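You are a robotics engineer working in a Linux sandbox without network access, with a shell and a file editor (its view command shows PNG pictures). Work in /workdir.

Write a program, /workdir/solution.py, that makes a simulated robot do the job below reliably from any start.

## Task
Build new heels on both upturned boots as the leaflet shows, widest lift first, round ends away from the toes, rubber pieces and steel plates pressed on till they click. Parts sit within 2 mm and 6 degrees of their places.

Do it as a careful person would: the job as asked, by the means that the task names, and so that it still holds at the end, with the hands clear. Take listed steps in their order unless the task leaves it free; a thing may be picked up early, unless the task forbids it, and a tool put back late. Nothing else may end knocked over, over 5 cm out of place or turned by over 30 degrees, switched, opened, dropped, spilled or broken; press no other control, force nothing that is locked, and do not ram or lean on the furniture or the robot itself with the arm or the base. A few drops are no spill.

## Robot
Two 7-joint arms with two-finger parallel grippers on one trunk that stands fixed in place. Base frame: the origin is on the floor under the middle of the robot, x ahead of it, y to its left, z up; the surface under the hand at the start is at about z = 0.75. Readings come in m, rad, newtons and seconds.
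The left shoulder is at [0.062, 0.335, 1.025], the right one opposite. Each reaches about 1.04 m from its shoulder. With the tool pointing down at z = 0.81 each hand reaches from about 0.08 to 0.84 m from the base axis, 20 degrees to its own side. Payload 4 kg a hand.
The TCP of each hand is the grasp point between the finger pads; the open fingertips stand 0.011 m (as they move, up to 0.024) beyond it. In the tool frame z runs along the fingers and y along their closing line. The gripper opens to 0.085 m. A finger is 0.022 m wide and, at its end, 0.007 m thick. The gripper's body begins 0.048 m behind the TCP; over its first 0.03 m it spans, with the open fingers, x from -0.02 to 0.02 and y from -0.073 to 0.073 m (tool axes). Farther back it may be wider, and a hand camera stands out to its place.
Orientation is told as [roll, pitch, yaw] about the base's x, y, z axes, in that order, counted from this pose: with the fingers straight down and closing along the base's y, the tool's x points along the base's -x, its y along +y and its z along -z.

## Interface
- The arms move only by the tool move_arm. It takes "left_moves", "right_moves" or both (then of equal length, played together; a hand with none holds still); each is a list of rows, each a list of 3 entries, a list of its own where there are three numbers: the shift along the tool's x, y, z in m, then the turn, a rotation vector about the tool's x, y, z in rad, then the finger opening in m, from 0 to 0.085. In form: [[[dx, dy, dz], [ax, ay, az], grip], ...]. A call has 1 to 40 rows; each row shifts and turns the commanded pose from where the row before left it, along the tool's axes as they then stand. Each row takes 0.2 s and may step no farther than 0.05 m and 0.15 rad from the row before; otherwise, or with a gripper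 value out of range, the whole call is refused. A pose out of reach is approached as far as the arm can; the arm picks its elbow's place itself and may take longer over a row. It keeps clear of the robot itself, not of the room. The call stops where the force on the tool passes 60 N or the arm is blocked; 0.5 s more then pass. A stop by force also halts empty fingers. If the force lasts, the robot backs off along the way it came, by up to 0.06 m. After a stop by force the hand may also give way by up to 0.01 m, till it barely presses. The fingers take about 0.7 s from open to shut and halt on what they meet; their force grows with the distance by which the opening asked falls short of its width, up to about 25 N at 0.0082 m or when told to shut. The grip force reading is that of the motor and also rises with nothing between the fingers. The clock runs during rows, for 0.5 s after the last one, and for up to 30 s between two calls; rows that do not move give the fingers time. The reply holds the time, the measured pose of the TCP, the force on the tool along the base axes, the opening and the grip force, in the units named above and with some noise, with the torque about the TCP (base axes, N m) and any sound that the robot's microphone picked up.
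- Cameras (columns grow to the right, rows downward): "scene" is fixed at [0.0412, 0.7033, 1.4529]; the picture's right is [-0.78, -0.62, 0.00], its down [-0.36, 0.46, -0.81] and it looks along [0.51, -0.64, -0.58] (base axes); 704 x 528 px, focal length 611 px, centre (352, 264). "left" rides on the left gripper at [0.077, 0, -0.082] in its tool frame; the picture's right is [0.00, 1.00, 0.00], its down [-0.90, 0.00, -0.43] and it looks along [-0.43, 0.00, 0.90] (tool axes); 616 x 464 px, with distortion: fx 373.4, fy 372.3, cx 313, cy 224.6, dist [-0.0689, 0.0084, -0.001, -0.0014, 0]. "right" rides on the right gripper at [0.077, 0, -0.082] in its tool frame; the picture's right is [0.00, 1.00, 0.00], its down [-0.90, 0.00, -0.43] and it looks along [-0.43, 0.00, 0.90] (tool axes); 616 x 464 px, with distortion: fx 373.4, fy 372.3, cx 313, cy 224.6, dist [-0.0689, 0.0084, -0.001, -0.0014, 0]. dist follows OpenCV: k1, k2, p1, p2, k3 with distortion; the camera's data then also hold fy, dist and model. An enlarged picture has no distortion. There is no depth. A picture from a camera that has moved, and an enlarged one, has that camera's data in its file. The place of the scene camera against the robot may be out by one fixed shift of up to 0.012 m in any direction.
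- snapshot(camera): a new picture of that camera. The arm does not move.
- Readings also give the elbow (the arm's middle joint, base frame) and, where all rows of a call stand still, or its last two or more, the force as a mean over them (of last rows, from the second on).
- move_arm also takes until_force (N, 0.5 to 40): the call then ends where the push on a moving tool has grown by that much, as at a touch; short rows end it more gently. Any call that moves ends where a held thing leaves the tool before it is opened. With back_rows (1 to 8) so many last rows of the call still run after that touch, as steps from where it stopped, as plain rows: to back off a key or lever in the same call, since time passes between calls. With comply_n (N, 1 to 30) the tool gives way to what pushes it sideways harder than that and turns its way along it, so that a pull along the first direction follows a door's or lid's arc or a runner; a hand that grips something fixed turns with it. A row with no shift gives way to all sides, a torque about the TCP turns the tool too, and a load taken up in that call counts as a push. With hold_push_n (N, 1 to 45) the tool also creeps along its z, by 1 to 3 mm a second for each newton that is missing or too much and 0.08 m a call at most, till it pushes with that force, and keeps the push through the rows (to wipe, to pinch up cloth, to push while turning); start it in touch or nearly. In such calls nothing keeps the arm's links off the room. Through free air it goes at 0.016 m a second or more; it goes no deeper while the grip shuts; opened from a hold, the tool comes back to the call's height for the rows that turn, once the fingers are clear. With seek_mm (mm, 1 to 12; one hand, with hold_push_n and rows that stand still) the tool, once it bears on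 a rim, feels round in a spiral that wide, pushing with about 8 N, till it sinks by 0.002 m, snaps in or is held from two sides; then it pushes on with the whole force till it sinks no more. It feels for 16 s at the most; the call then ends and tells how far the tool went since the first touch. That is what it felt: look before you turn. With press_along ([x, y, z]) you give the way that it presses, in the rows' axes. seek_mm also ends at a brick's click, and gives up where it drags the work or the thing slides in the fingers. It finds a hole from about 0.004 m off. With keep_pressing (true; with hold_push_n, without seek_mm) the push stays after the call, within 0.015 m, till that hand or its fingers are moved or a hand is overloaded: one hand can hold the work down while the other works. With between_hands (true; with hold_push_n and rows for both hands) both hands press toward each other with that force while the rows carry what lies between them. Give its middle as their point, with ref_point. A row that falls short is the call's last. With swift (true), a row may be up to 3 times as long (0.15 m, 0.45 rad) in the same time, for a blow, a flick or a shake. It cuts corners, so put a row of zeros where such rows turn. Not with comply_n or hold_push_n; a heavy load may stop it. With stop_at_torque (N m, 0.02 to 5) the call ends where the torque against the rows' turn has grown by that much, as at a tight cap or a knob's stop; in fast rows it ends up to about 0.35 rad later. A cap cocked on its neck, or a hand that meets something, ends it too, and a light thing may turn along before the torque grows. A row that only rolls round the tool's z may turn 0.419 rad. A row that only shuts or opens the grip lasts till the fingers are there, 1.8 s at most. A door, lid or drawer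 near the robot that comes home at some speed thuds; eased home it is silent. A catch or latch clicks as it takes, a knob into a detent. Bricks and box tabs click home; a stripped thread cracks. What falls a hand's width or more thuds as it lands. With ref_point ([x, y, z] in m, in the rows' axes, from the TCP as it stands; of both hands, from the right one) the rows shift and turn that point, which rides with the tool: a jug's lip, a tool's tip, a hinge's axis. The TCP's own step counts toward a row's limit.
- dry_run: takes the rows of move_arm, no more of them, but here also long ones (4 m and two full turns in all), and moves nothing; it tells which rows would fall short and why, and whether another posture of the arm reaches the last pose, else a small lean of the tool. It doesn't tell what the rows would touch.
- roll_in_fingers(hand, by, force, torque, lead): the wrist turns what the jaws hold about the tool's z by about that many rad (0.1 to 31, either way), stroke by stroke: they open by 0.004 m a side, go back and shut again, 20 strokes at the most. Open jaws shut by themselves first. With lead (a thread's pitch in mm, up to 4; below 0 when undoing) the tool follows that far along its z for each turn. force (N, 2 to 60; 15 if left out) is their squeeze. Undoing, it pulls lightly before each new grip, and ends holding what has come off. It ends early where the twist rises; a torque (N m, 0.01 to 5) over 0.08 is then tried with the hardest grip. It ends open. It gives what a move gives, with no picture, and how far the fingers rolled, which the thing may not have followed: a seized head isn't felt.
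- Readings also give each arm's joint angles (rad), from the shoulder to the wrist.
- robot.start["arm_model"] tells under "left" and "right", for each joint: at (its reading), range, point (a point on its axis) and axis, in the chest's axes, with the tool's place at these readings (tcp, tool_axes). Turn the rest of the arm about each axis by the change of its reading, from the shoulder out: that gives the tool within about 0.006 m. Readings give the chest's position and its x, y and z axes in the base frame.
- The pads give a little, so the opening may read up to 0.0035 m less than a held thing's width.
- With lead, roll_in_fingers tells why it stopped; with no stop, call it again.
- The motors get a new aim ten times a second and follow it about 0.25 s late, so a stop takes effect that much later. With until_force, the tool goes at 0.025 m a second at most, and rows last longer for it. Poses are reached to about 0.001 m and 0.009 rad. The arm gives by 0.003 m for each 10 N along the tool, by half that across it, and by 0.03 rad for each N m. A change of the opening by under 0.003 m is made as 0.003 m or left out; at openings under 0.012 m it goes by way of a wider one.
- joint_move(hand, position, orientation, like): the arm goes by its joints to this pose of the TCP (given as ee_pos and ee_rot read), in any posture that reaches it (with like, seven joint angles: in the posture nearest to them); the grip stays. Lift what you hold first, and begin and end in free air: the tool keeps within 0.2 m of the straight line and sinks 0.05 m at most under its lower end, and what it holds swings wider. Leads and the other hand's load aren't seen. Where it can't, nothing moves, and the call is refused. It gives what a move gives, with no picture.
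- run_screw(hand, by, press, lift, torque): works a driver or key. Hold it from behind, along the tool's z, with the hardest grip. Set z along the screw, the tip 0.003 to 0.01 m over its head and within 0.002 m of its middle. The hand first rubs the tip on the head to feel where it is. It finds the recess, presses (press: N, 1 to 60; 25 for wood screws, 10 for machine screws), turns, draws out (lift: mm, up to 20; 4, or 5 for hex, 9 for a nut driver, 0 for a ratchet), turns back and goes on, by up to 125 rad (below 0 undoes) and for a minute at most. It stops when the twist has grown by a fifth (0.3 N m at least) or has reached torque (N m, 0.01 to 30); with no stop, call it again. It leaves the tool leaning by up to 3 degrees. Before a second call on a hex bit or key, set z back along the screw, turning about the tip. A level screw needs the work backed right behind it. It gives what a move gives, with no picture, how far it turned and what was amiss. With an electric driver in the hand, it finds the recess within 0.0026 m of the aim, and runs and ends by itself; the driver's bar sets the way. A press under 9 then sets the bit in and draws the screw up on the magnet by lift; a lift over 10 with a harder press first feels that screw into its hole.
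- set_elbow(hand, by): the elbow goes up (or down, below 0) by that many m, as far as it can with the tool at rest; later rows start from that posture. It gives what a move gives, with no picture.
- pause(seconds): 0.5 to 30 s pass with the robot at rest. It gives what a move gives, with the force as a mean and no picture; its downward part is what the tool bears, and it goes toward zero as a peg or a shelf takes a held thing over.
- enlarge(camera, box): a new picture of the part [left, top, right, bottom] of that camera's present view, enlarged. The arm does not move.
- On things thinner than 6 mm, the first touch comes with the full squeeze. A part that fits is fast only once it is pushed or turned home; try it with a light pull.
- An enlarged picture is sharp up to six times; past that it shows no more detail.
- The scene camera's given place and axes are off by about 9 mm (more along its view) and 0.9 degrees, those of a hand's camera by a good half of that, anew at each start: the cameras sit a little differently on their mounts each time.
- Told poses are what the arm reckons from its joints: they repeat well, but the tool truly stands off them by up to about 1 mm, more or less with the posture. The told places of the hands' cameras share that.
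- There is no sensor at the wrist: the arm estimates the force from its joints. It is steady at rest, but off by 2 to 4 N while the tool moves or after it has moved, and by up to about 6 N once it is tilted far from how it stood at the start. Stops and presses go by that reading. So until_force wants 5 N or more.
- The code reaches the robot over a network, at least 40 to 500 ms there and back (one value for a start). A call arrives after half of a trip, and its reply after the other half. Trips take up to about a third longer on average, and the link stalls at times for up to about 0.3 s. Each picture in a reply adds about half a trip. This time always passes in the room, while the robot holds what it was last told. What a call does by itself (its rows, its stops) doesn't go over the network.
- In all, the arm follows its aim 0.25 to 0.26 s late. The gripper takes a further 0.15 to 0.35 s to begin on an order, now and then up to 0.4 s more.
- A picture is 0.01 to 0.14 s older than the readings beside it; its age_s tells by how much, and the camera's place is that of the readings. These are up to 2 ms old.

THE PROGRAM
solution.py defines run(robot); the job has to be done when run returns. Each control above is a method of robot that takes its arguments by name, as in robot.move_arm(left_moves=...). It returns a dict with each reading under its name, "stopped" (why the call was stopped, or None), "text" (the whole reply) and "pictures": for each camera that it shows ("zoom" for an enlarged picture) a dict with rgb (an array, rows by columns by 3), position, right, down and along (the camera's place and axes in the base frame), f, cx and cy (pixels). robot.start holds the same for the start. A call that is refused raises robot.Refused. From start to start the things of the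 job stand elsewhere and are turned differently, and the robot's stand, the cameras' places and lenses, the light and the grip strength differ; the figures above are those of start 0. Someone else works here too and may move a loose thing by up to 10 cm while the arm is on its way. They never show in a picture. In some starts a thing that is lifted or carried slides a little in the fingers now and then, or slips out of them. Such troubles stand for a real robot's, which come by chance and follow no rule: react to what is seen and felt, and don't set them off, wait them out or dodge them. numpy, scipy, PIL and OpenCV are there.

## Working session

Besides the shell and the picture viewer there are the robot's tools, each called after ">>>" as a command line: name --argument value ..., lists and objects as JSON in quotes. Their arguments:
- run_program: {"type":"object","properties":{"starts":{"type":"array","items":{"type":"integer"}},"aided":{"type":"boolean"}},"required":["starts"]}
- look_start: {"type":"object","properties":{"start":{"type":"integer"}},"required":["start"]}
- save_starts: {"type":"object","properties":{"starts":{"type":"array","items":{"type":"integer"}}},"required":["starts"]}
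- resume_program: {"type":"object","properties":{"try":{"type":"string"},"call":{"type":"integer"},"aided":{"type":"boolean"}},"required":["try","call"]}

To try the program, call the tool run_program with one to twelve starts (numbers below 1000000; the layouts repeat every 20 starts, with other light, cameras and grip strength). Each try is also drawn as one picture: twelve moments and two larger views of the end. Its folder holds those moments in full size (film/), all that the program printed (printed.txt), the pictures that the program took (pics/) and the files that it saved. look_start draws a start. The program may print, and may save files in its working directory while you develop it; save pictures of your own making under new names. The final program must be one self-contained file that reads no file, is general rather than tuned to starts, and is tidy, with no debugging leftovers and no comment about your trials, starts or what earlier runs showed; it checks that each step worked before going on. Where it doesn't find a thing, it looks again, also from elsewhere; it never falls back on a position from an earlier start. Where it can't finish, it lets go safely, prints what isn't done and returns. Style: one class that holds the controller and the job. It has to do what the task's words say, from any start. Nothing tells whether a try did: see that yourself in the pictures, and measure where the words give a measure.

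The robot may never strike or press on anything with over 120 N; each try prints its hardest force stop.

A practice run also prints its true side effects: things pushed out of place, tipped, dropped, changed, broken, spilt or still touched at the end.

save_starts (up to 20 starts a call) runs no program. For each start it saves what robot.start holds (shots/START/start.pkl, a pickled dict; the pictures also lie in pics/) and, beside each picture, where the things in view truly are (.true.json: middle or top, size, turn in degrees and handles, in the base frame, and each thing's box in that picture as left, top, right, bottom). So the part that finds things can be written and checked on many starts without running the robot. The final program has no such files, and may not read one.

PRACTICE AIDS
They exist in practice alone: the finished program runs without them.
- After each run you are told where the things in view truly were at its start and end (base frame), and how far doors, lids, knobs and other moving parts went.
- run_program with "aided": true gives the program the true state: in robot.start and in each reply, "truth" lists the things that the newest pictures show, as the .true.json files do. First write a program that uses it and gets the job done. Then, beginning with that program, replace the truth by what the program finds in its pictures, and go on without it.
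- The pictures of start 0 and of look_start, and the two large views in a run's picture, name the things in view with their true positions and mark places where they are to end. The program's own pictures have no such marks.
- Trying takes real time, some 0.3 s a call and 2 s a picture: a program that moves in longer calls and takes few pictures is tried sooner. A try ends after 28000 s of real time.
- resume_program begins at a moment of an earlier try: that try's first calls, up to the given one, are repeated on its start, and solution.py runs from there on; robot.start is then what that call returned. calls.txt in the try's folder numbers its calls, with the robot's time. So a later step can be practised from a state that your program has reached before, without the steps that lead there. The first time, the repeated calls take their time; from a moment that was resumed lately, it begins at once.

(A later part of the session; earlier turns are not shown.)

>>> run_program --starts '[4,9,13,5001,5002,5003,5006,5007,5012]' --aided true

```text
start 4: the program ran to its end; ended at 655 s after 420 calls; force stops 0; side effects: none; picture: runs/017_start4/film.png
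truly, at the start (base frame, m): wide heel lift middle [0.348, 0.25, 0.772], turned -84.0 degrees; medium heel lift middle [0.349, 0.345, 0.772], turned -90.0 degrees; narrow heel lift middle [0.45, 0.25, 0.772], turned -96.0 degrees; wide heel lift middle [0.348, -0.12, 0.772], turned -96.0 degrees; medium heel lift middle [0.349, -0.215, 0.772], turned -90.0 degrees; narrow heel lift middle [0.449, -0.12, 0.772], turned -84.0 degrees; rubber top piece middle [0.45, 0.345, 0.773], turned -90.0 degrees; steel heel plate middle [0.546, 0.297, 0.768], turned -90.0 degrees; rubber top piece middle [0.45, -0.215, 0.773], turned -90.0 degrees; steel heel plate middle [0.546, -0.167, 0.768], turned -90.0 degrees; boot last stand middle [0.562, 0.065, 0.853], turned -90.0 degrees; black polish lid middle [0.61, 0.46, 0.764], turned -80.0 degrees; yellow duster middle [0.399, 0.529, 0.767], its own corners [[0.306, 0.563, 0.751], [0.309, 0.48, 0.759], [0.49, 0.527, 0.751], [0.409, 0.634, 0.751]], 28% lying open; heeling board middle [0.495, 0.065, 0.759], turned -90.0 degrees; canvas white lid middle [0.6, 0.56, 0.764], turned -105.0 degrees; canvas white tin middle [0.6, 0.56, 0.758], turned -105.0 degrees
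truly, at the end (base frame, m): wide heel lift middle [0.469, 0.127, 0.926], turned -90.0 degrees; medium heel lift middle [0.469, 0.127, 0.932], turned -91.0 degrees; narrow heel lift middle [0.47, 0.127, 0.938], turned -91.0 degrees; wide heel lift middle [0.469, 0.003, 0.926], turned -91.0 degrees; medium heel lift middle [0.469, 0.003, 0.932], turned -91.0 degrees; narrow heel lift middle [0.47, 0.003, 0.938], turned -91.0 degrees; rubber top piece middle [0.47, 0.127, 0.945], turned -91.0 degrees; steel heel plate middle [0.451, 0.127, 0.949], turned -91.0 degrees; rubber top piece middle [0.47, 0.003, 0.945], turned -90.0 degrees; yellow duster middle [0.399, 0.529, 0.767], its own corners [[0.306, 0.563, 0.751], [0.309, 0.48, 0.759], [0.49, 0.527, 0.751], [0.409, 0.634, 0.751]], 28% lying open; beige rag middle [0.442, -0.419, 0.767], its own corners [[0.453, -0.425, 0.753], [0.525, -0.466, 0.753], [0.374, -0.522, 0.757], [0.37, -0.379, 0.753]], 38% lying open; black polish lid middle [0.61, 0.46, 0.764], turned -80.0 degrees; black-bristled shoe brush middle [0.581, -0.381, 0.768], turned -108.0 degrees; boot last stand middle [0.562, 0.065, 0.853], turned -90.0 degrees; canvas white lid middle [0.6, 0.56, 0.764], turned -105.0 degrees; heeling board middle [0.495, 0.065, 0.759], turned -90.0 degrees
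Both heels are built.

start 9: the program ran to its end; ended at 593 s after 423 calls; force stops 0; side effects: none; picture: runs/017_start9/film.png
truly, at the start (base frame, m): wide heel lift middle [0.398, 0.3, 0.772], turned -84.0 degrees; medium heel lift middle [0.399, 0.395, 0.772], turned -90.0 degrees; narrow heel lift middle [0.5, 0.3, 0.772], turned -96.0 degrees; wide heel lift middle [0.398, -0.07, 0.772], turned -96.0 degrees; medium heel lift middle [0.399, -0.165, 0.772], turned -90.0 degrees; narrow heel lift middle [0.499, -0.07, 0.772], turned -84.0 degrees; rubber top piece middle [0.5, 0.395, 0.773], turned -90.0 degrees; steel heel plate middle [0.596, 0.347, 0.768], turned -90.0 degrees; rubber top piece middle [0.5, -0.165, 0.773], turned -90.0 degrees; steel heel plate middle [0.596, -0.117, 0.768], turned -90.0 degrees; boot last stand middle [0.612, 0.115, 0.853], turned -90.0 degrees; yellow duster middle [0.449, 0.579, 0.767], its own corners [[0.356, 0.613, 0.751], [0.359, 0.53, 0.759], [0.54, 0.577, 0.751], [0.459, 0.684, 0.751]], 28% lying open; black polish lid middle [0.66, 0.51, 0.764], turned -80.0 degrees; black polish tin middle [0.66, 0.51, 0.758], turned -80.0 degrees; heeling board middle [0.545, 0.115, 0.759], turned -90.0 degrees; canvas white lid middle [0.65, 0.61, 0.764], turned -105.0 degrees
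truly, at the end (base frame, m): wide heel lift middle [0.519, 0.177, 0.926], turned -89.0 degrees; medium heel lift middle [0.52, 0.177, 0.932], turned -89.0 degrees; narrow heel lift middle [0.52, 0.177, 0.938], turned -89.0 degrees; wide heel lift middle [0.518, 0.053, 0.926], turned -90.0 degrees; medium heel lift middle [0.519, 0.053, 0.932], turned -90.0 degrees; narrow heel lift middle [0.52, 0.053, 0.938], turned -90.0 degrees; rubber top piece middle [0.52, 0.177, 0.945], turned -90.0 degrees; steel heel plate middle [0.501, 0.177, 0.949], turned -89.0 degrees; rubber top piece middle [0.52, 0.053, 0.945], turned -90.0 degrees; yellow duster middle [0.449, 0.579, 0.767], its own corners [[0.356, 0.613, 0.751], [0.359, 0.53, 0.759], [0.54, 0.577, 0.751], [0.459, 0.684, 0.751]], 28% lying open; beige rag middle [0.492, -0.369, 0.767], its own corners [[0.503, -0.375, 0.753], [0.575, -0.416, 0.753], [0.424, -0.472, 0.757], [0.42, -0.329, 0.753]], 38% lying open; black-bristled shoe brush middle [0.631, -0.331, 0.768], turned -108.0 degrees; black polish lid middle [0.66, 0.51, 0.764], turned -80.0 degrees; boot last stand middle [0.612, 0.115, 0.853], turned -90.0 degrees; canvas white lid middle [0.65, 0.61, 0.764], turned -105.0 degrees; heeling board middle [0.545, 0.115, 0.759], turned -90.0 degrees
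Both heels are built.

start 13: the program ran to its end; ended at 551 s after 413 calls; force stops 0; side effects: none; picture: runs/017_start13/film.png
truly, at the start (base frame, m): wide heel lift middle [0.398, 0.15, 0.772], turned -84.0 degrees; medium heel lift middle [0.399, 0.245, 0.772], turned -90.0 degrees; narrow heel lift middle [0.5, 0.15, 0.772], turned -96.0 degrees; wide heel lift middle [0.398, -0.22, 0.772], turned -96.0 degrees; medium heel lift middle [0.399, -0.315, 0.772], turned -90.0 degrees; narrow heel lift middle [0.499, -0.22, 0.772], turned -84.0 degrees; rubber top piece middle [0.5, 0.245, 0.773], turned -90.0 degrees; steel heel plate middle [0.596, 0.197, 0.768], turned -90.0 degrees; rubber top piece middle [0.5, -0.315, 0.773], turned -90.0 degrees; steel heel plate middle [0.596, -0.267, 0.768], turned -90.0 degrees; boot last stand middle [0.612, -0.035, 0.853], turned -90.0 degrees
truly, at the end (base frame, m): wide heel lift middle [0.519, 0.026, 0.926], turned -90.0 degrees; narrow heel lift middle [0.52, 0.027, 0.938], turned -90.0 degrees; wide heel lift middle [0.519, -0.097, 0.926], turned -90.0 degrees; medium heel lift middle [0.519, -0.097, 0.932], turned -90.0 degrees; narrow heel lift middle [0.52, -0.097, 0.938], turned -89.0 degrees; rubber top piece middle [0.52, 0.027, 0.945], turned -90.0 degrees; steel heel plate middle [0.501, 0.027, 0.949], turned -90.0 degrees; rubber top piece middle [0.52, -0.097, 0.945], turned -90.0 degrees; yellow duster middle [0.448, 0.429, 0.767], its own corners [[0.356, 0.463, 0.751], [0.359, 0.38, 0.759], [0.54, 0.427, 0.751], [0.459, 0.534, 0.751]], 28% lying open; beige rag middle [0.492, -0.519, 0.767], its own corners [[0.503, -0.525, 0.753], [0.575, -0.566, 0.753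], [0.424, -0.622, 0.757], [0.42, -0.479, 0.753]], 38% lying open; black-bristled shoe brush middle [0.631, -0.481, 0.768], turned -108.0 degrees; black polish lid middle [0.66, 0.36, 0.764], turned -80.0 degrees; boot last stand middle [0.612, -0.035, 0.853], turned -90.0 degrees; heeling board middle [0.545, -0.035, 0.759], turned -90.0 degrees; brown polish lid middle [0.75, 0.42, 0.764], turned -60.0 degrees
Both heels are built.

start 5001: the program ran to its end; ended at 1077 s after 759 calls; force stops 0; side effects: none; picture: runs/017_start5001/film.png
truly, at the start (base frame, m): wide heel lift middle [0.448, 0.2, 0.772], turned -84.0 degrees; medium heel lift middle [0.449, 0.295, 0.772], turned -90.0 degrees; narrow heel lift middle [0.55, 0.2, 0.772], turned -96.0 degrees; wide heel lift middle [0.448, -0.17, 0.772], turned -96.0 degrees; medium heel lift middle [0.449, -0.265, 0.772], turned -90.0 degrees; narrow heel lift middle [0.549, -0.17, 0.772], turned -84.0 degrees; rubber top piece middle [0.55, 0.295, 0.773], turned -90.0 degrees; steel heel plate middle [0.646, 0.247, 0.768], turned -90.0 degrees; rubber top piece middle [0.55, -0.265, 0.773], turned -90.0 degrees; steel heel plate middle [0.646, -0.217, 0.768], turned -90.0 degrees; boot last stand middle [0.662, 0.015, 0.853], turned -90.0 degrees; heeling board middle [0.595, 0.015, 0.759], turned -90.0 degrees
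truly, at the end (base frame, m): wide heel lift middle [0.569, 0.078, 0.926], turned -91.0 degrees; medium heel lift middle [0.57, 0.078, 0.932], turned -91.0 degrees; narrow heel lift middle [0.571, 0.077, 0.938], turned -91.0 degrees; wide heel lift middle [0.486, -0.077, 0.788], turned 3.0 degrees; medium heel lift middle [0.449, -0.265, 0.772], turned -90.0 degrees; narrow heel lift middle [0.55, -0.17, 0.772], turned -84.0 degrees; rubber top piece middle [0.571, 0.077, 0.945], turned -91.0 degrees; steel heel plate middle [0.552, 0.077, 0.949], turned -91.0 degrees; rubber top piece middle [0.55, -0.265, 0.773], turned -90.0 degrees; yellow duster middle [0.499, 0.479, 0.767], its own corners [[0.406, 0.513, 0.751], [0.409, 0.43, 0.759], [0.59, 0.477, 0.751], [0.509, 0.584, 0.751]], 28% lying open; beige rag middle [0.542, -0.469, 0.767], its own corners [[0.553, -0.475, 0.753], [0.625, -0.516, 0.753], [0.474, -0.572, 0.757], [0.47, -0.429, 0.753]], 38% lying open; black polish lid middle [0.71, 0.41, 0.764], turned -80.0 degrees; black polish tin middle [0.71, 0.41, 0.758], turned -80.0 degrees; boot last stand middle [0.662, 0.015, 0.853], turned -90.0 degrees; canvas white lid middle [0.7, 0.51, 0.764], turned -105.0 degrees; canvas white tin middle [0.7, 0.51, 0.758], turned -105.0 degrees
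Trying again: dropped.
Trying again: the left wide lift lies badly in the fingers.
Trying again: dropped.
Trying again: the right wide lift is no longer between the fingers.
Trying again: the fingers did not close well on the right wide lift.
Trying again: the right wide lift is no longer between the fingers.
Trying again: the fingers did not close well on the right wide lift.
Trying again: the right wide lift is no longer between the fingers.
Trying again: the fingers did not close well on the right wide lift.
Trying again: the right wide lift is no longer between the fingers.
Trying again: the fingers did not close well on the right wide lift.
Trying again: the fingers did not close well on the right wide lift.
Trying again: the fingers did not close well on the right wide lift.
Trying again: dropped.
Trying again: dropped.
Trying again: row 1 steps farther than a row can; nothing moved.
Stopped: a piece could not be fitted.
Not done on the right boot: wide lift, medium lift, narrow lift, rubber piece, steel plate

start 5002: the program ran to its end; ended at 1874 s after 821 calls; force stops 0; side effects: none; picture: runs/017_start5002/film.png
truly, at the start (base frame, m): wide heel lift middle [0.348, 0.3, 0.772], turned -84.0 degrees; medium heel lift middle [0.349, 0.395, 0.772], turned -90.0 degrees; narrow heel lift middle [0.45, 0.3, 0.772], turned -96.0 degrees; wide heel lift middle [0.348, -0.07, 0.772], turned -96.0 degrees; medium heel lift middle [0.349, -0.165, 0.772], turned -90.0 degrees; narrow heel lift middle [0.449, -0.07, 0.772], turned -84.0 degrees; rubber top piece middle [0.45, 0.395, 0.773], turned -90.0 degrees; steel heel plate middle [0.546, 0.347, 0.768], turned -90.0 degrees; rubber top piece middle [0.45, -0.165, 0.773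], turned -90.0 degrees; steel heel plate middle [0.546, -0.117, 0.768], turned -90.0 degrees; boot last stand middle [0.562, 0.115, 0.853], turned -90.0 degrees; yellow duster middle [0.399, 0.579, 0.767], its own corners [[0.306, 0.613, 0.751], [0.309, 0.53, 0.759], [0.49, 0.577, 0.751], [0.409, 0.684, 0.751]], 28% lying open; black polish lid middle [0.61, 0.51, 0.764], turned -80.0 degrees; heeling board middle [0.495, 0.115, 0.759], turned -90.0 degrees; black polish tin middle [0.61, 0.51, 0.758], turned -80.0 degrees; canvas white lid middle [0.6, 0.61, 0.764], turned -105.0 degrees
truly, at the end (base frame, m): wide heel lift middle [0.468, 0.176, 0.926], turned -90.0 degrees; narrow heel lift middle [0.47, 0.176, 0.938], turned 90.0 degrees; wide heel lift middle [0.469, 0.053, 0.926], turned -90.0 degrees; medium heel lift middle [0.469, 0.053, 0.932], turned -90.0 degrees; narrow heel lift middle [0.47, 0.053, 0.938], turned -90.0 degrees; rubber top piece middle [0.47, 0.176, 0.945], turned -90.0 degrees; steel heel plate middle [0.451, 0.176, 0.949], turned -90.0 degrees; rubber top piece middle [0.356, -0.021, 0.785], turned 5.0 degrees; steel heel plate middle [0.547, -0.118, 0.768], turned -90.0 degrees; yellow duster middle [0.399, 0.579, 0.767], its own corners [[0.306, 0.613, 0.751], [0.309, 0.53, 0.759], [0.49, 0.577, 0.751], [0.409, 0.684, 0.751]], 28% lying open; beige rag middle [0.442, -0.369, 0.767], its own corners [[0.453, -0.375, 0.753], [0.525, -0.416, 0.753], [0.374, -0.472, 0.757], [0.37, -0.329, 0.753]], 38% lying open; black-bristled shoe brush middle [0.581, -0.331, 0.768], turned -108.0 degrees; black polish lid middle [0.61, 0.51, 0.764], turned -80.0 degrees; boot last stand middle [0.562, 0.114, 0.853], turned -90.0 degrees; canvas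 white lid middle [0.6, 0.61, 0.764], turned -105.0 degrees; heeling board middle [0.495, 0.114, 0.759], turned -90.0 degrees
Trying again: dropped.
Trying again: the left medium lift lies badly in the fingers.
Trying again: dropped.
Trying again: dropped.
Trying again: dropped.
Trying again: the left rubber piece is not seen in the fingers.
Trying again: dropped.
Trying again: the right rubber piece had to be drawn into the open.
Trying again: the right rubber piece had to be drawn into the open.
Trying again: the right rubber piece had to be drawn into the open.
Trying again: the right rubber piece had to be drawn into the open.
Trying again: the right rubber piece had to be drawn into the open.
Trying again: the right rubber piece had to be drawn into the open.
Trying again: the right rubber piece had to be drawn into the open.
Trying again: the right rubber piece had to be drawn into the open.
Trying again: the right rubber piece had to be drawn into the open.
Trying again: the right rubber piece had to be drawn into the open.
Trying again: the right rubber piece had to be drawn into the open.
Trying again: the right rubber piece is out of the fingers' reach.
Trying again: the right rubber piece had to be drawn into the open.
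Trying again: the right rubber piece had to be drawn into the open.
Trying again: the right rubber piece had to be drawn into the open.
Trying again: the right rubber piece had to be drawn into the open.
Trying again: the right rubber piece had to be drawn into the open.
Trying again: the right rubber piece had to be drawn into the open.
Trying again: the right rubber piece had to be drawn into the open.
Trying again: dropped.
Stopped: a piece could not be fitted.
Not done on the right boot: rubber piece, steel plate

start 5003: the program ran to its end; ended at 1573 s after 887 calls; force stops 0; side effects: none; picture: runs/017_start5003/film.png
truly, at the start (base frame, m): wide heel lift middle [0.448, 0.15, 0.772], turned -84.0 degrees; medium heel lift middle [0.449, 0.245, 0.772], turned -90.0 degrees; narrow heel lift middle [0.55, 0.15, 0.772], turned -96.0 degrees; wide heel lift middle [0.448, -0.22, 0.772], turned -96.0 degrees; medium heel lift middle [0.449, -0.315, 0.772], turned -90.0 degrees; narrow heel lift middle [0.549, -0.22, 0.772], turned -84.0 degrees; rubber top piece middle [0.55, 0.245, 0.773], turned -90.0 degrees; steel heel plate middle [0.646, 0.197, 0.768], turned -90.0 degrees; rubber top piece middle [0.55, -0.315, 0.773], turned -90.0 degrees; steel heel plate middle [0.646, -0.267, 0.768], turned -90.0 degrees
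truly, at the end (base frame, m): steel heel plate middle [0.647, 0.199, 0.768], turned -90.0 degrees; rubber top piece middle [0.57, -0.097, 0.945], turned -90.0 degrees; steel heel plate middle [0.512, -0.177, 0.763], turned -81.0 degrees; yellow duster middle [0.498, 0.429, 0.767], its own corners [[0.406, 0.463, 0.751], [0.409, 0.38, 0.759], [0.59, 0.427, 0.751], [0.509, 0.534, 0.751]], 28% lying open; beige rag middle [0.542, -0.519, 0.767], its own corners [[0.553, -0.525, 0.753], [0.625, -0.566, 0.753], [0.474, -0.622, 0.757], [0.47, -0.479, 0.753]], 38% lying open; black-bristled shoe brush middle [0.681, -0.481, 0.768], turned -108.0 degrees; black polish lid middle [0.71, 0.36, 0.764], turned -80.0 degrees; black polish tin middle [0.71, 0.36, 0.758], turned -80.0 degrees; boot last stand middle [0.662, -0.035, 0.853], turned -90.0 degrees; heeling board middle [0.595, -0.035, 0.759], turned -90.0 degrees; brown polish lid middle [0.8, 0.42, 0.764], turned -60.0 degrees; brown polish tin middle [0.8, 0.42, 0.758], turned -60.0 degrees; brass wire brush middle [0.672, -0.651, 0.76], turned -83.0 degrees
Trying again: dropped.
Trying again: the right wide lift lies badly in the fingers.
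Trying again: dropped.
Trying again: the left medium lift lies badly in the fingers.
Trying again: dropped.
Trying again: dropped.
Trying again: dropped.
Trying again: the fingers did not close well on the left steel plate.
Trying again: the left hand did not reach its aim.
Trying again: the left hand did not reach its aim.
Trying again: the left hand did not reach its aim.
Trying again: the left hand did not reach its aim.
Trying again: the left hand did not reach its aim.
Trying again: the left hand did not reach its aim.
Trying again: the left hand did not reach its aim.
Trying again: the left hand did not reach its aim.
Trying again: the left hand did not reach its aim.
Trying again: the left hand did not reach its aim.
Trying again: the left hand did not reach its aim.
Trying again: the left hand was stopped on its way: stopped in row 3 (left hand): the held thing left the tool; the commanded pose is now the measured one.
Trying again: the left steel plate is no longer between the fingers.
Trying again: the left steel plate is no longer between the fingers.
Trying again: the left steel plate is no longer between the fingers.
Trying again: dropped.
Trying again: the fingers did not close well on the right steel plate.
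Trying again: the right steel plate had to be drawn into the open.
Trying again: the right hand did not reach its aim.
Trying again: the right hand did not reach its aim.
Trying again: the right hand did not reach its aim.
Trying again: the right hand did not reach its aim.
Trying again: the right hand did not reach its aim.
Trying again: the right hand did not reach its aim.
Trying again: the right hand did not reach its aim.
Trying again: the right hand did not reach its aim.
Trying again: the right hand did not reach its aim.
Trying again: the right hand did not reach its aim.
Trying again: the right hand did not reach its aim.
Trying again: the right hand did not reach its aim.
Trying again: the right hand did not reach its aim.
Trying again: the right hand did not reach its aim.
Trying again: the right hand did not reach its aim.
Trying again: the right hand did not reach its aim.
Trying again: the right hand did not reach its aim.
Stopped: a piece could not be fitted.
Not done on the left boot: steel plate
Not done on the right boot: steel plate

start 5006: the program ran to its end; ended at 1654 s after 836 calls; force stops 0; side effects: none; picture: runs/017_start5006/film.png
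truly, at the start (base frame, m): wide heel lift middle [0.448, 0.2, 0.772], turned -84.0 degrees; medium heel lift middle [0.449, 0.295, 0.772], turned -90.0 degrees; narrow heel lift middle [0.55, 0.2, 0.772], turned -96.0 degrees; wide heel lift middle [0.448, -0.17, 0.772], turned -96.0 degrees; medium heel lift middle [0.449, -0.265, 0.772], turned -90.0 degrees; narrow heel lift middle [0.549, -0.17, 0.772], turned -84.0 degrees; rubber top piece middle [0.55, 0.295, 0.773], turned -90.0 degrees; steel heel plate middle [0.646, 0.247, 0.768], turned -90.0 degrees; rubber top piece middle [0.55, -0.265, 0.773], turned -90.0 degrees; steel heel plate middle [0.646, -0.217, 0.768], turned -90.0 degrees; boot last stand middle [0.662, 0.015, 0.853], turned -90.0 degrees; heeling board middle [0.595, 0.015, 0.759], turned -90.0 degrees; yellow duster middle [0.499, 0.479, 0.767], its own corners [[0.406, 0.513, 0.751], [0.409, 0.43, 0.759], [0.59, 0.477, 0.751], [0.509, 0.584, 0.751]], 28% lying open
truly, at the end (base frame, m): wide heel lift middle [0.569, 0.077, 0.926], turned -90.0 degrees; medium heel lift middle [0.57, 0.077, 0.932], turned -90.0 degrees; narrow heel lift middle [0.571, 0.077, 0.938], turned -90.0 degrees; wide heel lift middle [0.569, -0.047, 0.926], turned -89.0 degrees; medium heel lift middle [0.569, -0.047, 0.932], turned -89.0 degrees; narrow heel lift middle [0.57, -0.047, 0.938], turned -89.0 degrees; rubber top piece middle [0.57, 0.077, 0.945], turned -90.0 degrees; steel heel plate middle [0.551, 0.077, 0.949], turned -91.0 degrees; rubber top piece middle [0.57, -0.047, 0.945], turned -89.0 degrees; steel heel plate middle [0.551, -0.047, 0.949], turned -89.0 degrees; yellow duster middle [0.499, 0.479, 0.767], its own corners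 [[0.406, 0.513, 0.751], [0.409, 0.43, 0.759], [0.59, 0.477, 0.751], [0.509, 0.584, 0.751]], 28% lying open; beige rag middle [0.542, -0.469, 0.767], its own corners [[0.553, -0.475, 0.753], [0.625, -0.516, 0.753], [0.474, -0.572, 0.757], [0.47, -0.429, 0.753]], 38% lying open; black polish lid middle [0.71, 0.41, 0.764], turned -80.0 degrees; black-bristled shoe brush middle [0.681, -0.431, 0.768], turned -108.0 degrees; black polish tin middle [0.71, 0.41, 0.758], turned -80.0 degrees; boot last stand middle [0.662, 0.015, 0.853], turned -90.0 degrees
Trying again: dropped.
Trying again: dropped.
Trying again: dropped.
Trying again: the left hand was stopped on its way: stopped in row 7 (left hand): the held thing left the tool; the commanded pose is now the measured one.
Trying again: the left hand did not reach its aim.
Trying again: dropped.
Trying again: the right steel plate is no longer between the fingers.
Trying again: the right steel plate is no longer between the fingers.
Trying again: the right steel plate is no longer between the fingers.
Trying again: the fingers did not close well on the right steel plate.
Trying again: the right steel plate had to be drawn into the open.
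Trying again: the right hand did not reach its aim.
Trying again: the right steel plate lies badly in the fingers.
Trying again: row 1 steps farther than a row can; nothing moved.
Trying again: row 1 steps farther than a row can; nothing moved.
Both heels are built.

start 5007: the program ran to its end; ended at 1187 s after 728 calls; force stops 0; side effects: hl plate0 is still touched; picture: runs/017_start5007/film.png
truly, at the start (base frame, m): wide heel lift middle [0.298, 0.2, 0.772], turned -84.0 degrees; medium heel lift middle [0.299, 0.295, 0.772], turned -90.0 degrees; narrow heel lift middle [0.4, 0.2, 0.772], turned -96.0 degrees; wide heel lift middle [0.298, -0.17, 0.772], turned -96.0 degrees; medium heel lift middle [0.299, -0.265, 0.772], turned -90.0 degrees; narrow heel lift middle [0.399, -0.17, 0.772], turned -84.0 degrees; rubber top piece middle [0.4, 0.295, 0.773], turned -90.0 degrees; steel heel plate middle [0.496, 0.247, 0.768], turned -90.0 degrees; rubber top piece middle [0.4, -0.265, 0.773], turned -90.0 degrees; steel heel plate middle [0.496, -0.217, 0.768], turned -90.0 degrees; boot last stand middle [0.512, 0.015, 0.853], turned -90.0 degrees; heeling board middle [0.445, 0.015, 0.759], turned -90.0 degrees
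truly, at the end (base frame, m): wide heel lift middle [0.418, 0.077, 0.926], turned -90.0 degrees; medium heel lift middle [0.419, 0.077, 0.932], turned -90.0 degrees; narrow heel lift middle [0.42, 0.077, 0.938], turned -90.0 degrees; wide heel lift middle [0.418, -0.047, 0.926], turned -90.0 degrees; medium heel lift middle [0.419, -0.047, 0.932], turned -90.0 degrees; narrow heel lift middle [0.42, -0.047, 0.938], turned -90.0 degrees; rubber top piece middle [0.42, 0.077, 0.945], turned -90.0 degrees; steel heel plate middle [0.339, 0.315, 1.022], turned -88.0 degrees; rubber top piece middle [0.42, -0.047, 0.945], turned -90.0 degrees; yellow duster middle [0.349, 0.479, 0.767], its own corners [[0.256, 0.513, 0.751], [0.259, 0.43, 0.759], [0.44, 0.477, 0.751], [0.359, 0.584, 0.751]], 28% lying open; beige rag middle [0.392, -0.469, 0.767], its own corners [[0.403, -0.475, 0.753], [0.475, -0.516, 0.753], [0.324, -0.572, 0.757], [0.32, -0.429, 0.753]], 38% lying open; black-bristled shoe brush middle [0.531, -0.431, 0.768], turned -108.0 degrees; black polish lid middle [0.56, 0.41, 0.764], turned -80.0 degrees; black polish tin middle [0.56, 0.41, 0.758], turned -80.0 degrees; boot last stand middle [0.512, 0.015, 0.853], turned -90.0 degrees; canvas white lid middle [0.55, 0.51, 0.764], turned -105.0 degrees
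Trying again: dropped.
Trying again: the right wide lift lies badly in the fingers.
Trying again: dropped.
Trying again: the right medium lift lies badly in the fingers.
Trying again: dropped.
Trying again: the left narrow lift lies badly in the fingers.
Trying again: dropped.
Trying again: dropped.
Trying again: dropped.
Trying again: row 1 steps farther than a row can; nothing moved.
Trying again: the left hand did not reach its aim.
Trying again: the left hand did not reach its aim.
Trying again: the left hand did not reach its aim.
Trying again: the left hand did not reach its aim.
Trying again: the left hand did not reach its aim.
Trying again: the left hand did not reach its aim.
Trying again: the left hand did not reach its aim.
Trying again: the left hand did not reach its aim.
Trying again: the left hand did not reach its aim.
Trying again: the left hand did not reach its aim.
Trying again: the left hand did not reach its aim.
Trying again: the left hand did not reach its aim.
Trying again: the left hand did not reach its aim.
Trying again: the left hand did not reach its aim.
Trying again: the left hand did not reach its aim.
Trying again: the left hand did not reach its aim.
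Stopped: the left hand did not reach its aim.
While clearing the hands: the left hand did not reach its aim.
Not done on the left boot: steel plate
Not done on the right boot: steel plate

start 5012: the program ran to its end; ended at 3452 s after 1830 calls; force stops 0; side effects: hl plate0 is still touched; picture: runs/017_start5012/film.png
truly, at the start (base frame, m): wide heel lift middle [0.448, 0.25, 0.772], turned -84.0 degrees; medium heel lift middle [0.449, 0.345, 0.772], turned -90.0 degrees; narrow heel lift middle [0.55, 0.25, 0.772], turned -96.0 degrees; wide heel lift middle [0.448, -0.12, 0.772], turned -96.0 degrees; medium heel lift middle [0.449, -0.215, 0.772], turned -90.0 degrees; narrow heel lift middle [0.549, -0.12, 0.772], turned -84.0 degrees; rubber top piece middle [0.55, 0.345, 0.773], turned -90.0 degrees; steel heel plate middle [0.646, 0.297, 0.768], turned -90.0 degrees; rubber top piece middle [0.55, -0.215, 0.773], turned -90.0 degrees; steel heel plate middle [0.646, -0.167, 0.768], turned -90.0 degrees; boot last stand middle [0.662, 0.065, 0.853], turned -90.0 degrees; heeling board middle [0.595, 0.065, 0.759], turned -90.0 degrees
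truly, at the end (base frame, m): wide heel lift middle [0.569, 0.127, 0.926], turned -90.0 degrees; wide heel lift middle [0.569, 0.003, 0.926], turned -90.0 degrees; medium heel lift middle [0.57, 0.003, 0.932], turned -90.0 degrees; narrow heel lift middle [0.57, 0.003, 0.938], turned -89.0 degrees; steel heel plate middle [0.499, 0.411, 1.037], turned -180.0 degrees; rubber top piece middle [0.57, 0.003, 0.945], turned -90.0 degrees; steel heel plate middle [0.551, 0.003, 0.949], turned -90.0 degrees; yellow duster middle [0.499, 0.529, 0.767], its own corners [[0.406, 0.563, 0.751], [0.409, 0.48, 0.759], [0.59, 0.527, 0.751], [0.509, 0.634, 0.751]], 28% lying open; beige rag middle [0.542, -0.419, 0.767], its own corners [[0.553, -0.425, 0.753], [0.625, -0.466, 0.753], [0.474, -0.522, 0.757], [0.47, -0.379, 0.753]], 38% lying open; black-bristled shoe brush middle [0.681, -0.381, 0.768], turned -108.0 degrees; black polish lid middle [0.71, 0.46, 0.764], turned -80.0 degrees; boot last stand middle [0.662, 0.065, 0.853], turned -90.0 degrees; canvas white lid middle [0.7, 0.56, 0.764], turned -105.0 degrees; canvas white tin middle [0.7, 0.56, 0.758], turned -105.0 degrees; heeling board middle [0.595, 0.065, 0.759], turned -90.0 degrees; brown polish lid middle [0.8, 0.52, 0.764], turned -60.0 degrees
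Trying again: dropped.
Trying again: the left medium lift lies badly in the fingers.
Trying again: the left hand was stopped on its way: stopped in row 6 (left hand): the held thing left the tool; the commanded pose is now the measured one.
Trying again: the left medium lift lies badly in the fingers.
Trying again: dropped.
Trying again: dropped.
Trying again: dropped.
Trying again: the fingers did not close well on the left steel plate.
Trying again: the left steel plate is nowhere to be seen.
Trying again: the left steel plate is nowhere to be seen.
Trying again: the left steel plate is nowhere to be seen.
Trying again: the left steel plate is nowhere to be seen.
Trying again: the left steel plate is nowhere to be seen.
Trying again: the left steel plate is nowhere to be seen.
Trying again: the left steel plate is nowhere to be seen.
Trying again: the left steel plate is nowhere to be seen.
Trying again: the left hand did not reach its aim.
Trying again: the left steel plate is nowhere to be seen.
Trying again: the left steel plate is nowhere to be seen.
Trying again: the left hand did not reach its aim.
Trying again: the left steel plate is nowhere to be seen.
Trying again: the left steel plate is nowhere to be seen.
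Trying again: the left hand did not reach its aim.
Trying again: the left steel plate is nowhere to be seen.
Trying again: the left steel plate is nowhere to be seen.
Trying again: the left steel plate is nowhere to be seen.
Trying again: dropped.
Stopped: a piece could not be fitted.
Not done on the left boot: steel plate
```

```bash
cd /workdir; for s in 4 9 13; do grep -E ' (pins|tread) ' runs/017_start$s/notes.txt | awk '{printf "%s %s %s | ", $2,$3,$4}'; echo; done; grep -n '=====' runs/017_start5001/notes.txt; grep -v checkpoint runs/017_start5001/notes.txt | awk '/===== right wide/,/===== end right wide/' | cut -c1-230 | head -70
```

```text
tread -0.009253979  | tread 0.0052890778  | tread -0.0016927719  | tread -0.0009126663  | tread 0.00026798248  | tread 0.0037341118  | tread 0.18465066  | tread 0.17362452  | pins [2.58 1.07] | pins [0.55 1.34] | 
tread 0.0030937195  | tread -0.0077385902  | tread 0.00078487396  | tread -0.0031533241  | tread -0.0021009445  | tread -0.0058612823  | tread 0.1352675  | tread 0.1863761  | pins [2.70 1.40] | pins [0.70 0.95] | 
tread 0.0024619102  | tread -0.0063266754  | tread -0.0016565323  | tread 0.00033664703  | tread -0.0079603195  | tread -0.0050969124  | tread 0.090434074  | tread 0.17050695  | pins [0.96 1.33] | pins [1.31 2.10] | 
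6:#37 ===== left wide lift
62:#121 ===== end left wide lift 1
63:#122 ===== right wide lift
246:#450 ===== end right wide lift 0
247:#451 ===== left medium lift
268:#486 ===== end left medium lift 2
269:#487 ===== left narrow lift
290:#525 ===== end left narrow lift 3
291:#526 ===== left rubber piece
345:#609 ===== end left rubber piece 4
346:#610 ===== left steel plate
454:#751 ===== end left steel plate 5
#122 ===== right wide lift
#122 grasp 0.0020 0 <456.2 -170.5 784.4 | 0.0 0.0 174.2>
#125 measured right wide lift q1.00 s1.00 c0.97 <446.1 -169.9 775.6 | 0.0 -0.1 -5.9>
#125 located <-122.6 -121.7 -153.8 | 0.0 0.0 -6.6>
#125 grasp 0.0020 0 <456.8 -171.0 784.4 | 0.0 0.0 174.1>
#129 before grip wide lift q1.00 s1.00 c0.94 <446.3 -170.0 776.2 | 0.0 -0.0 -5.9> <-0.6 -0.1 0.0 | 0.0 0.0 -0.0>
#130 gripped 0.0592 0.0590 <11.7 -0.2 -9.9 | 0.0 -0.1 179.5>
#133 held right wide lift q0.91 s1.00 c0.80 <446.0 -169.5 805.6 | -1.2 0.1 -5.8> <10.9 0.1 -8.8 | -1.2 -0.0 179.7> 0.0050
#133 tread -0.0061268806
#135 DROPPED at row 5 8 <-39.3 -1.3 75.8 | -178.5 -0.1 0.0>
#136 TROUBLE dropped
#142    TRUTH right wide lift ([-81.0, 30.0, 29.0], -6, 90)
#142 search right <483.8 -81.7 769.2 | 0.0 0.0 -95.9> wide lift q0.53 s1.00 c0.99 <559.8 63.0 946.9 | -0.1 -0.0 -0.4> wide lift q0.53 s1.00 c0.36 <562.4 -47.1 934.2 | -0.7 0.2 -0.2>
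#142 grasp 0.0020 0 <573.4 -47.2 947.6 | 0.0 0.0 179.8>
#145 measured right wide lift q0.62 s1.00 c0.27 <570.4 -47.0 931.6 | 0.0 0.0 0.1>
#148 joint right
#148 leaning right wide lift q0.85 s1.00 c0.27 <566.3 -47.0 928.7 | -1.6 -4.6 0.2> wide lift q0.85 s1.00 c0.27 <566.3 -47.0 928.7 | -1.7 -4.6 0.2> wide lift q0.84 s1.00 c0.27 <566.3 -47.0 928.7 | -1.7 -4.6 0.2> wide lift q0.84 s1.
#148 located <-0.8 -0.3 -0.3 | -1.6 -4.6 -0.5>
#153 pressed <0.6 -0.5 6.2 | -0.1 -0.1 -0.2> [-0.40 0.90 0.30] 0.0199 False
#159 pressed <-0.0 -0.4 6.3 | 0.0 0.2 0.2> [-5.90 -1.90 19.40] 0.0204 False
#160 grasp 0.0020 0 <577.7 -47.1 942.5 | 0.0 0.0 -179.9>
#163    TRUTH right wide lift ([-81.0, 30.0, 29.0], 3, 90)
#163 measured right wide lift q0.64 s1.00 c0.30 <569.1 -47.1 929.7 | -0.0 -0.0 -1.1>
#166 joint right wide lift q0.56 s1.00 c0.30 <566.6 -47.5 927.5 | 0.0 -0.0 -0.2>
#166 leaning right wide lift q0.82 s1.00 c0.33 <566.4 -47.1 928.8 | 0.2 -4.4 -0.1> wide lift q0.82 s1.00 c0.33 <566.4 -47.1 928.8 | 0.2 -4.4 -0.0> wide lift q0.82 s1.00 c0.33 <566.4 -47.1 928.8 | 0.2 -4.4 -0.0> wide lift q0.82 s1.
#166 located <-0.7 -0.5 -0.2 | 0.2 -4.4 -0.7>
#166 grasp 0.0020 0 <577.8 -47.1 943.3 | 0.0 0.0 180.0>
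#171 before grip []
#171 TROUBLE the right wide lift is no longer between the fingers
#173 grasp 0.0020 0 <577.8 -47.1 943.3 | 0.0 0.0 -0.0>
#176 measured right wide lift q0.59 s1.00 c0.30 <561.2 -46.7 930.8 | -0.0 0.0 -0.1>
#179 joint right wide lift q0.56 s1.00 c0.33 <563.8 -47.0 930.2 | -0.0 0.0 0.6>
#179 leaning right wide lift q0.69 s1.00 c0.32 <563.9 -47.0 929.9 | 2.6 5.7 1.7> wide lift q0.68 s1.00 c0.32 <563.9 -47.0 929.9 | 2.5 5.8 1.7> wide lift q0.68 s1.00 c0.32 <563.9 -47.0 929.9 | 2.6 5.7 1.7> wide lift q0.68 s1.00 c0.
#179 located <-3.1 -0.4 0.9 | 2.6 5.7 1.0>
#179 grasp 0.0020 0 <574.3 -46.5 941.2 | 0.0 0.0 1.5>
#186 before grip wide lift q0.54 s1.00 c0.45 <561.2 -47.2 930.8 | 2.4 5.7 0.7> <-2.3 -0.1 -0.0 | 0.0 0.0 -1.0>
#187 gripped 0.0048 0.0592 <-13.7 -0.2 -17.1 | 2.6 6.0 -0.4>
#187 TROUBLE the fingers did not close well on the right wide lift
#189 grasp 0.0020 -2 <574.3 -46.5 941.2 | 0.0 0.0 -178.5>
#192 measured right wide lift q0.57 s1.00 c0.27 <568.4 -46.9 928.7 | -0.0 -0.0 0.9>
#195 joint right wide lift q0.60 s1.00 c0.28 <566.5 -47.5 927.9 | 0.0 -0.0 -0.4> wide lift q0.60 s1.00 c0.29 <566.5 -47.1 930.4 | 0.0 -0.0 -0.0>
#195 leaning right wide lift q0.75 s1.00 c0.31 <566.2 -46.9 928.8 | -1.1 -4.2 -0.0> wide lift q0.75 s1.00 c0.31 <566.2 -46.9 928.8 | -1.1 -4.2 -0.0> wide lift q0.70 s1.00 c0.30 <566.3 -47.1 929.3 | 0.1 -4.8 0.0> wide lift q0.63 s1
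#195 located <-0.8 -0.3 -0.2 | -1.1 -4.2 -0.7>
#200 pressed <0.1 -0.2 6.4 | 0.1 0.2 0.3> [-4.60 -0.70 18.10] 0.0195 False
#206 pressed <0.6 -0.1 6.4 | 0.1 0.2 -0.2> [-3.80 -0.80 20.00] 0.0195 False
#207 grasp 0.0020 -2 <577.6 -47.0 942.7 | 0.0 0.0 179.9>
#210 measured right wide lift q0.60 s1.00 c0.29 <569.0 -47.0 929.6 | -0.0 -0.0 -1.3>
#213 joint right wide lift q0.59 s1.00 c0.28 <566.9 -47.6 927.8 | 0.0 -0.0 -0.3> wide lift q0.59 s1.00 c0.28 <566.9 -47.6 927.9 | 0.0 -0.0 -0.3>
#213 leaning right wide lift q0.88 s1.00 c0.28 <566.6 -47.1 929.0 | 0.5 -4.7 -0.0> wide lift q0.88 s1.00 c0.28 <566.6 -47.1 929.0 | 0.5 -4.7 -0.0> wide lift q0.88 s1.00 c0.28 <566.6 -47.1 929.0 | 0.5 -4.7 -0.0> wide lift q0.88 s1.
#213 located <-0.4 -0.5 -0.0 | 0.5 -4.7 -0.7>
#213 grasp 0.0020 -2 <578.0 -47.1 943.4 | 0.0 0.0 -180.0>
#219 before grip []
#219 TROUBLE the right wide lift is no longer between the fingers
#221 grasp 0.0020 -1 <578.0 -47.1 943.4 | 0.0 0.0 -180.0>
#224 measured right
#227 joint right wide lift q0.56 s1.00 c0.26 <567.1 -47.1 930.3 | 0.0 -0.0 -0.2>
#227 leaning right wide lift q0.80 s1.00 c0.27 <566.7 -47.1 928.6 | 0.8 -4.2 -0.3> wide lift q0.80 s1.00 c0.27 <566.7 -47.1 928.6 | 0.8 -4.2 -0.3> wide lift q0.80 s1.00 c0.27 <566.7 -47.1 928.6 | 0.8 -4.2 -0.3> wide lift q0.80 s1.
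#227 located <-0.4 -0.5 -0.4 | 0.8 -4.2 -1.0>
#232 pressed <1.1 -0.3 6.4 | -0.0 0.1 0.4> [-4.30 -1.40 16.40] 0.0208 False
#238 pressed <0.2 0.2 6.4 | 0.0 0.1 -0.1> [-5.20 -2.00 22.10] 0.0208 False
#239 grasp 0.0020 -1 <578.0 -47.1 942.7 | 0.0 0.0 179.7>
#242 measured right wide lift q0.73 s1.00 c0.25 <569.4 -46.9 930.0 | -0.0 -0.0 -1.0>
#245 joint right
#245 leaning right wide lift q0.89 s1.00 c0.27 <566.6 -47.0 928.7 | 0.8 -4.8 0.0> wide lift q0.89 s1.00 c0.27 <566.6 -47.0 928.7 | 0.7 -4.8 0.0> wide lift q0.89 s1.00 c0.27 <566.6 -47.0 928.6 | 0.9 -4.8 -0.0>
#245 located <-0.4 -0.4 -0.3 | 0.8 -4.8 -0.7>
#245 grasp 0.0020 -1 <578.0 -47.0 943.0 | 0.0 0.0 -179.9>
#251 before grip wide lift q0.55 s1.00 c0.25 <570.8 -47.3 928.6 | 0.9 -4.8 -0.5> <4.7 -0.3 -0.0 | 0.0 0.0 -0.5>
#252 gripped 0.0048 0.0591 <8.6 0.5 -17.9 | 0.6 -4.3 179.5>
#252 TROUBLE the fingers did not close well on the right wide lift
#254 grasp 0.0020 0 <578.0 -47.0 943.0 | 0.0 0.0 -179.9>
```

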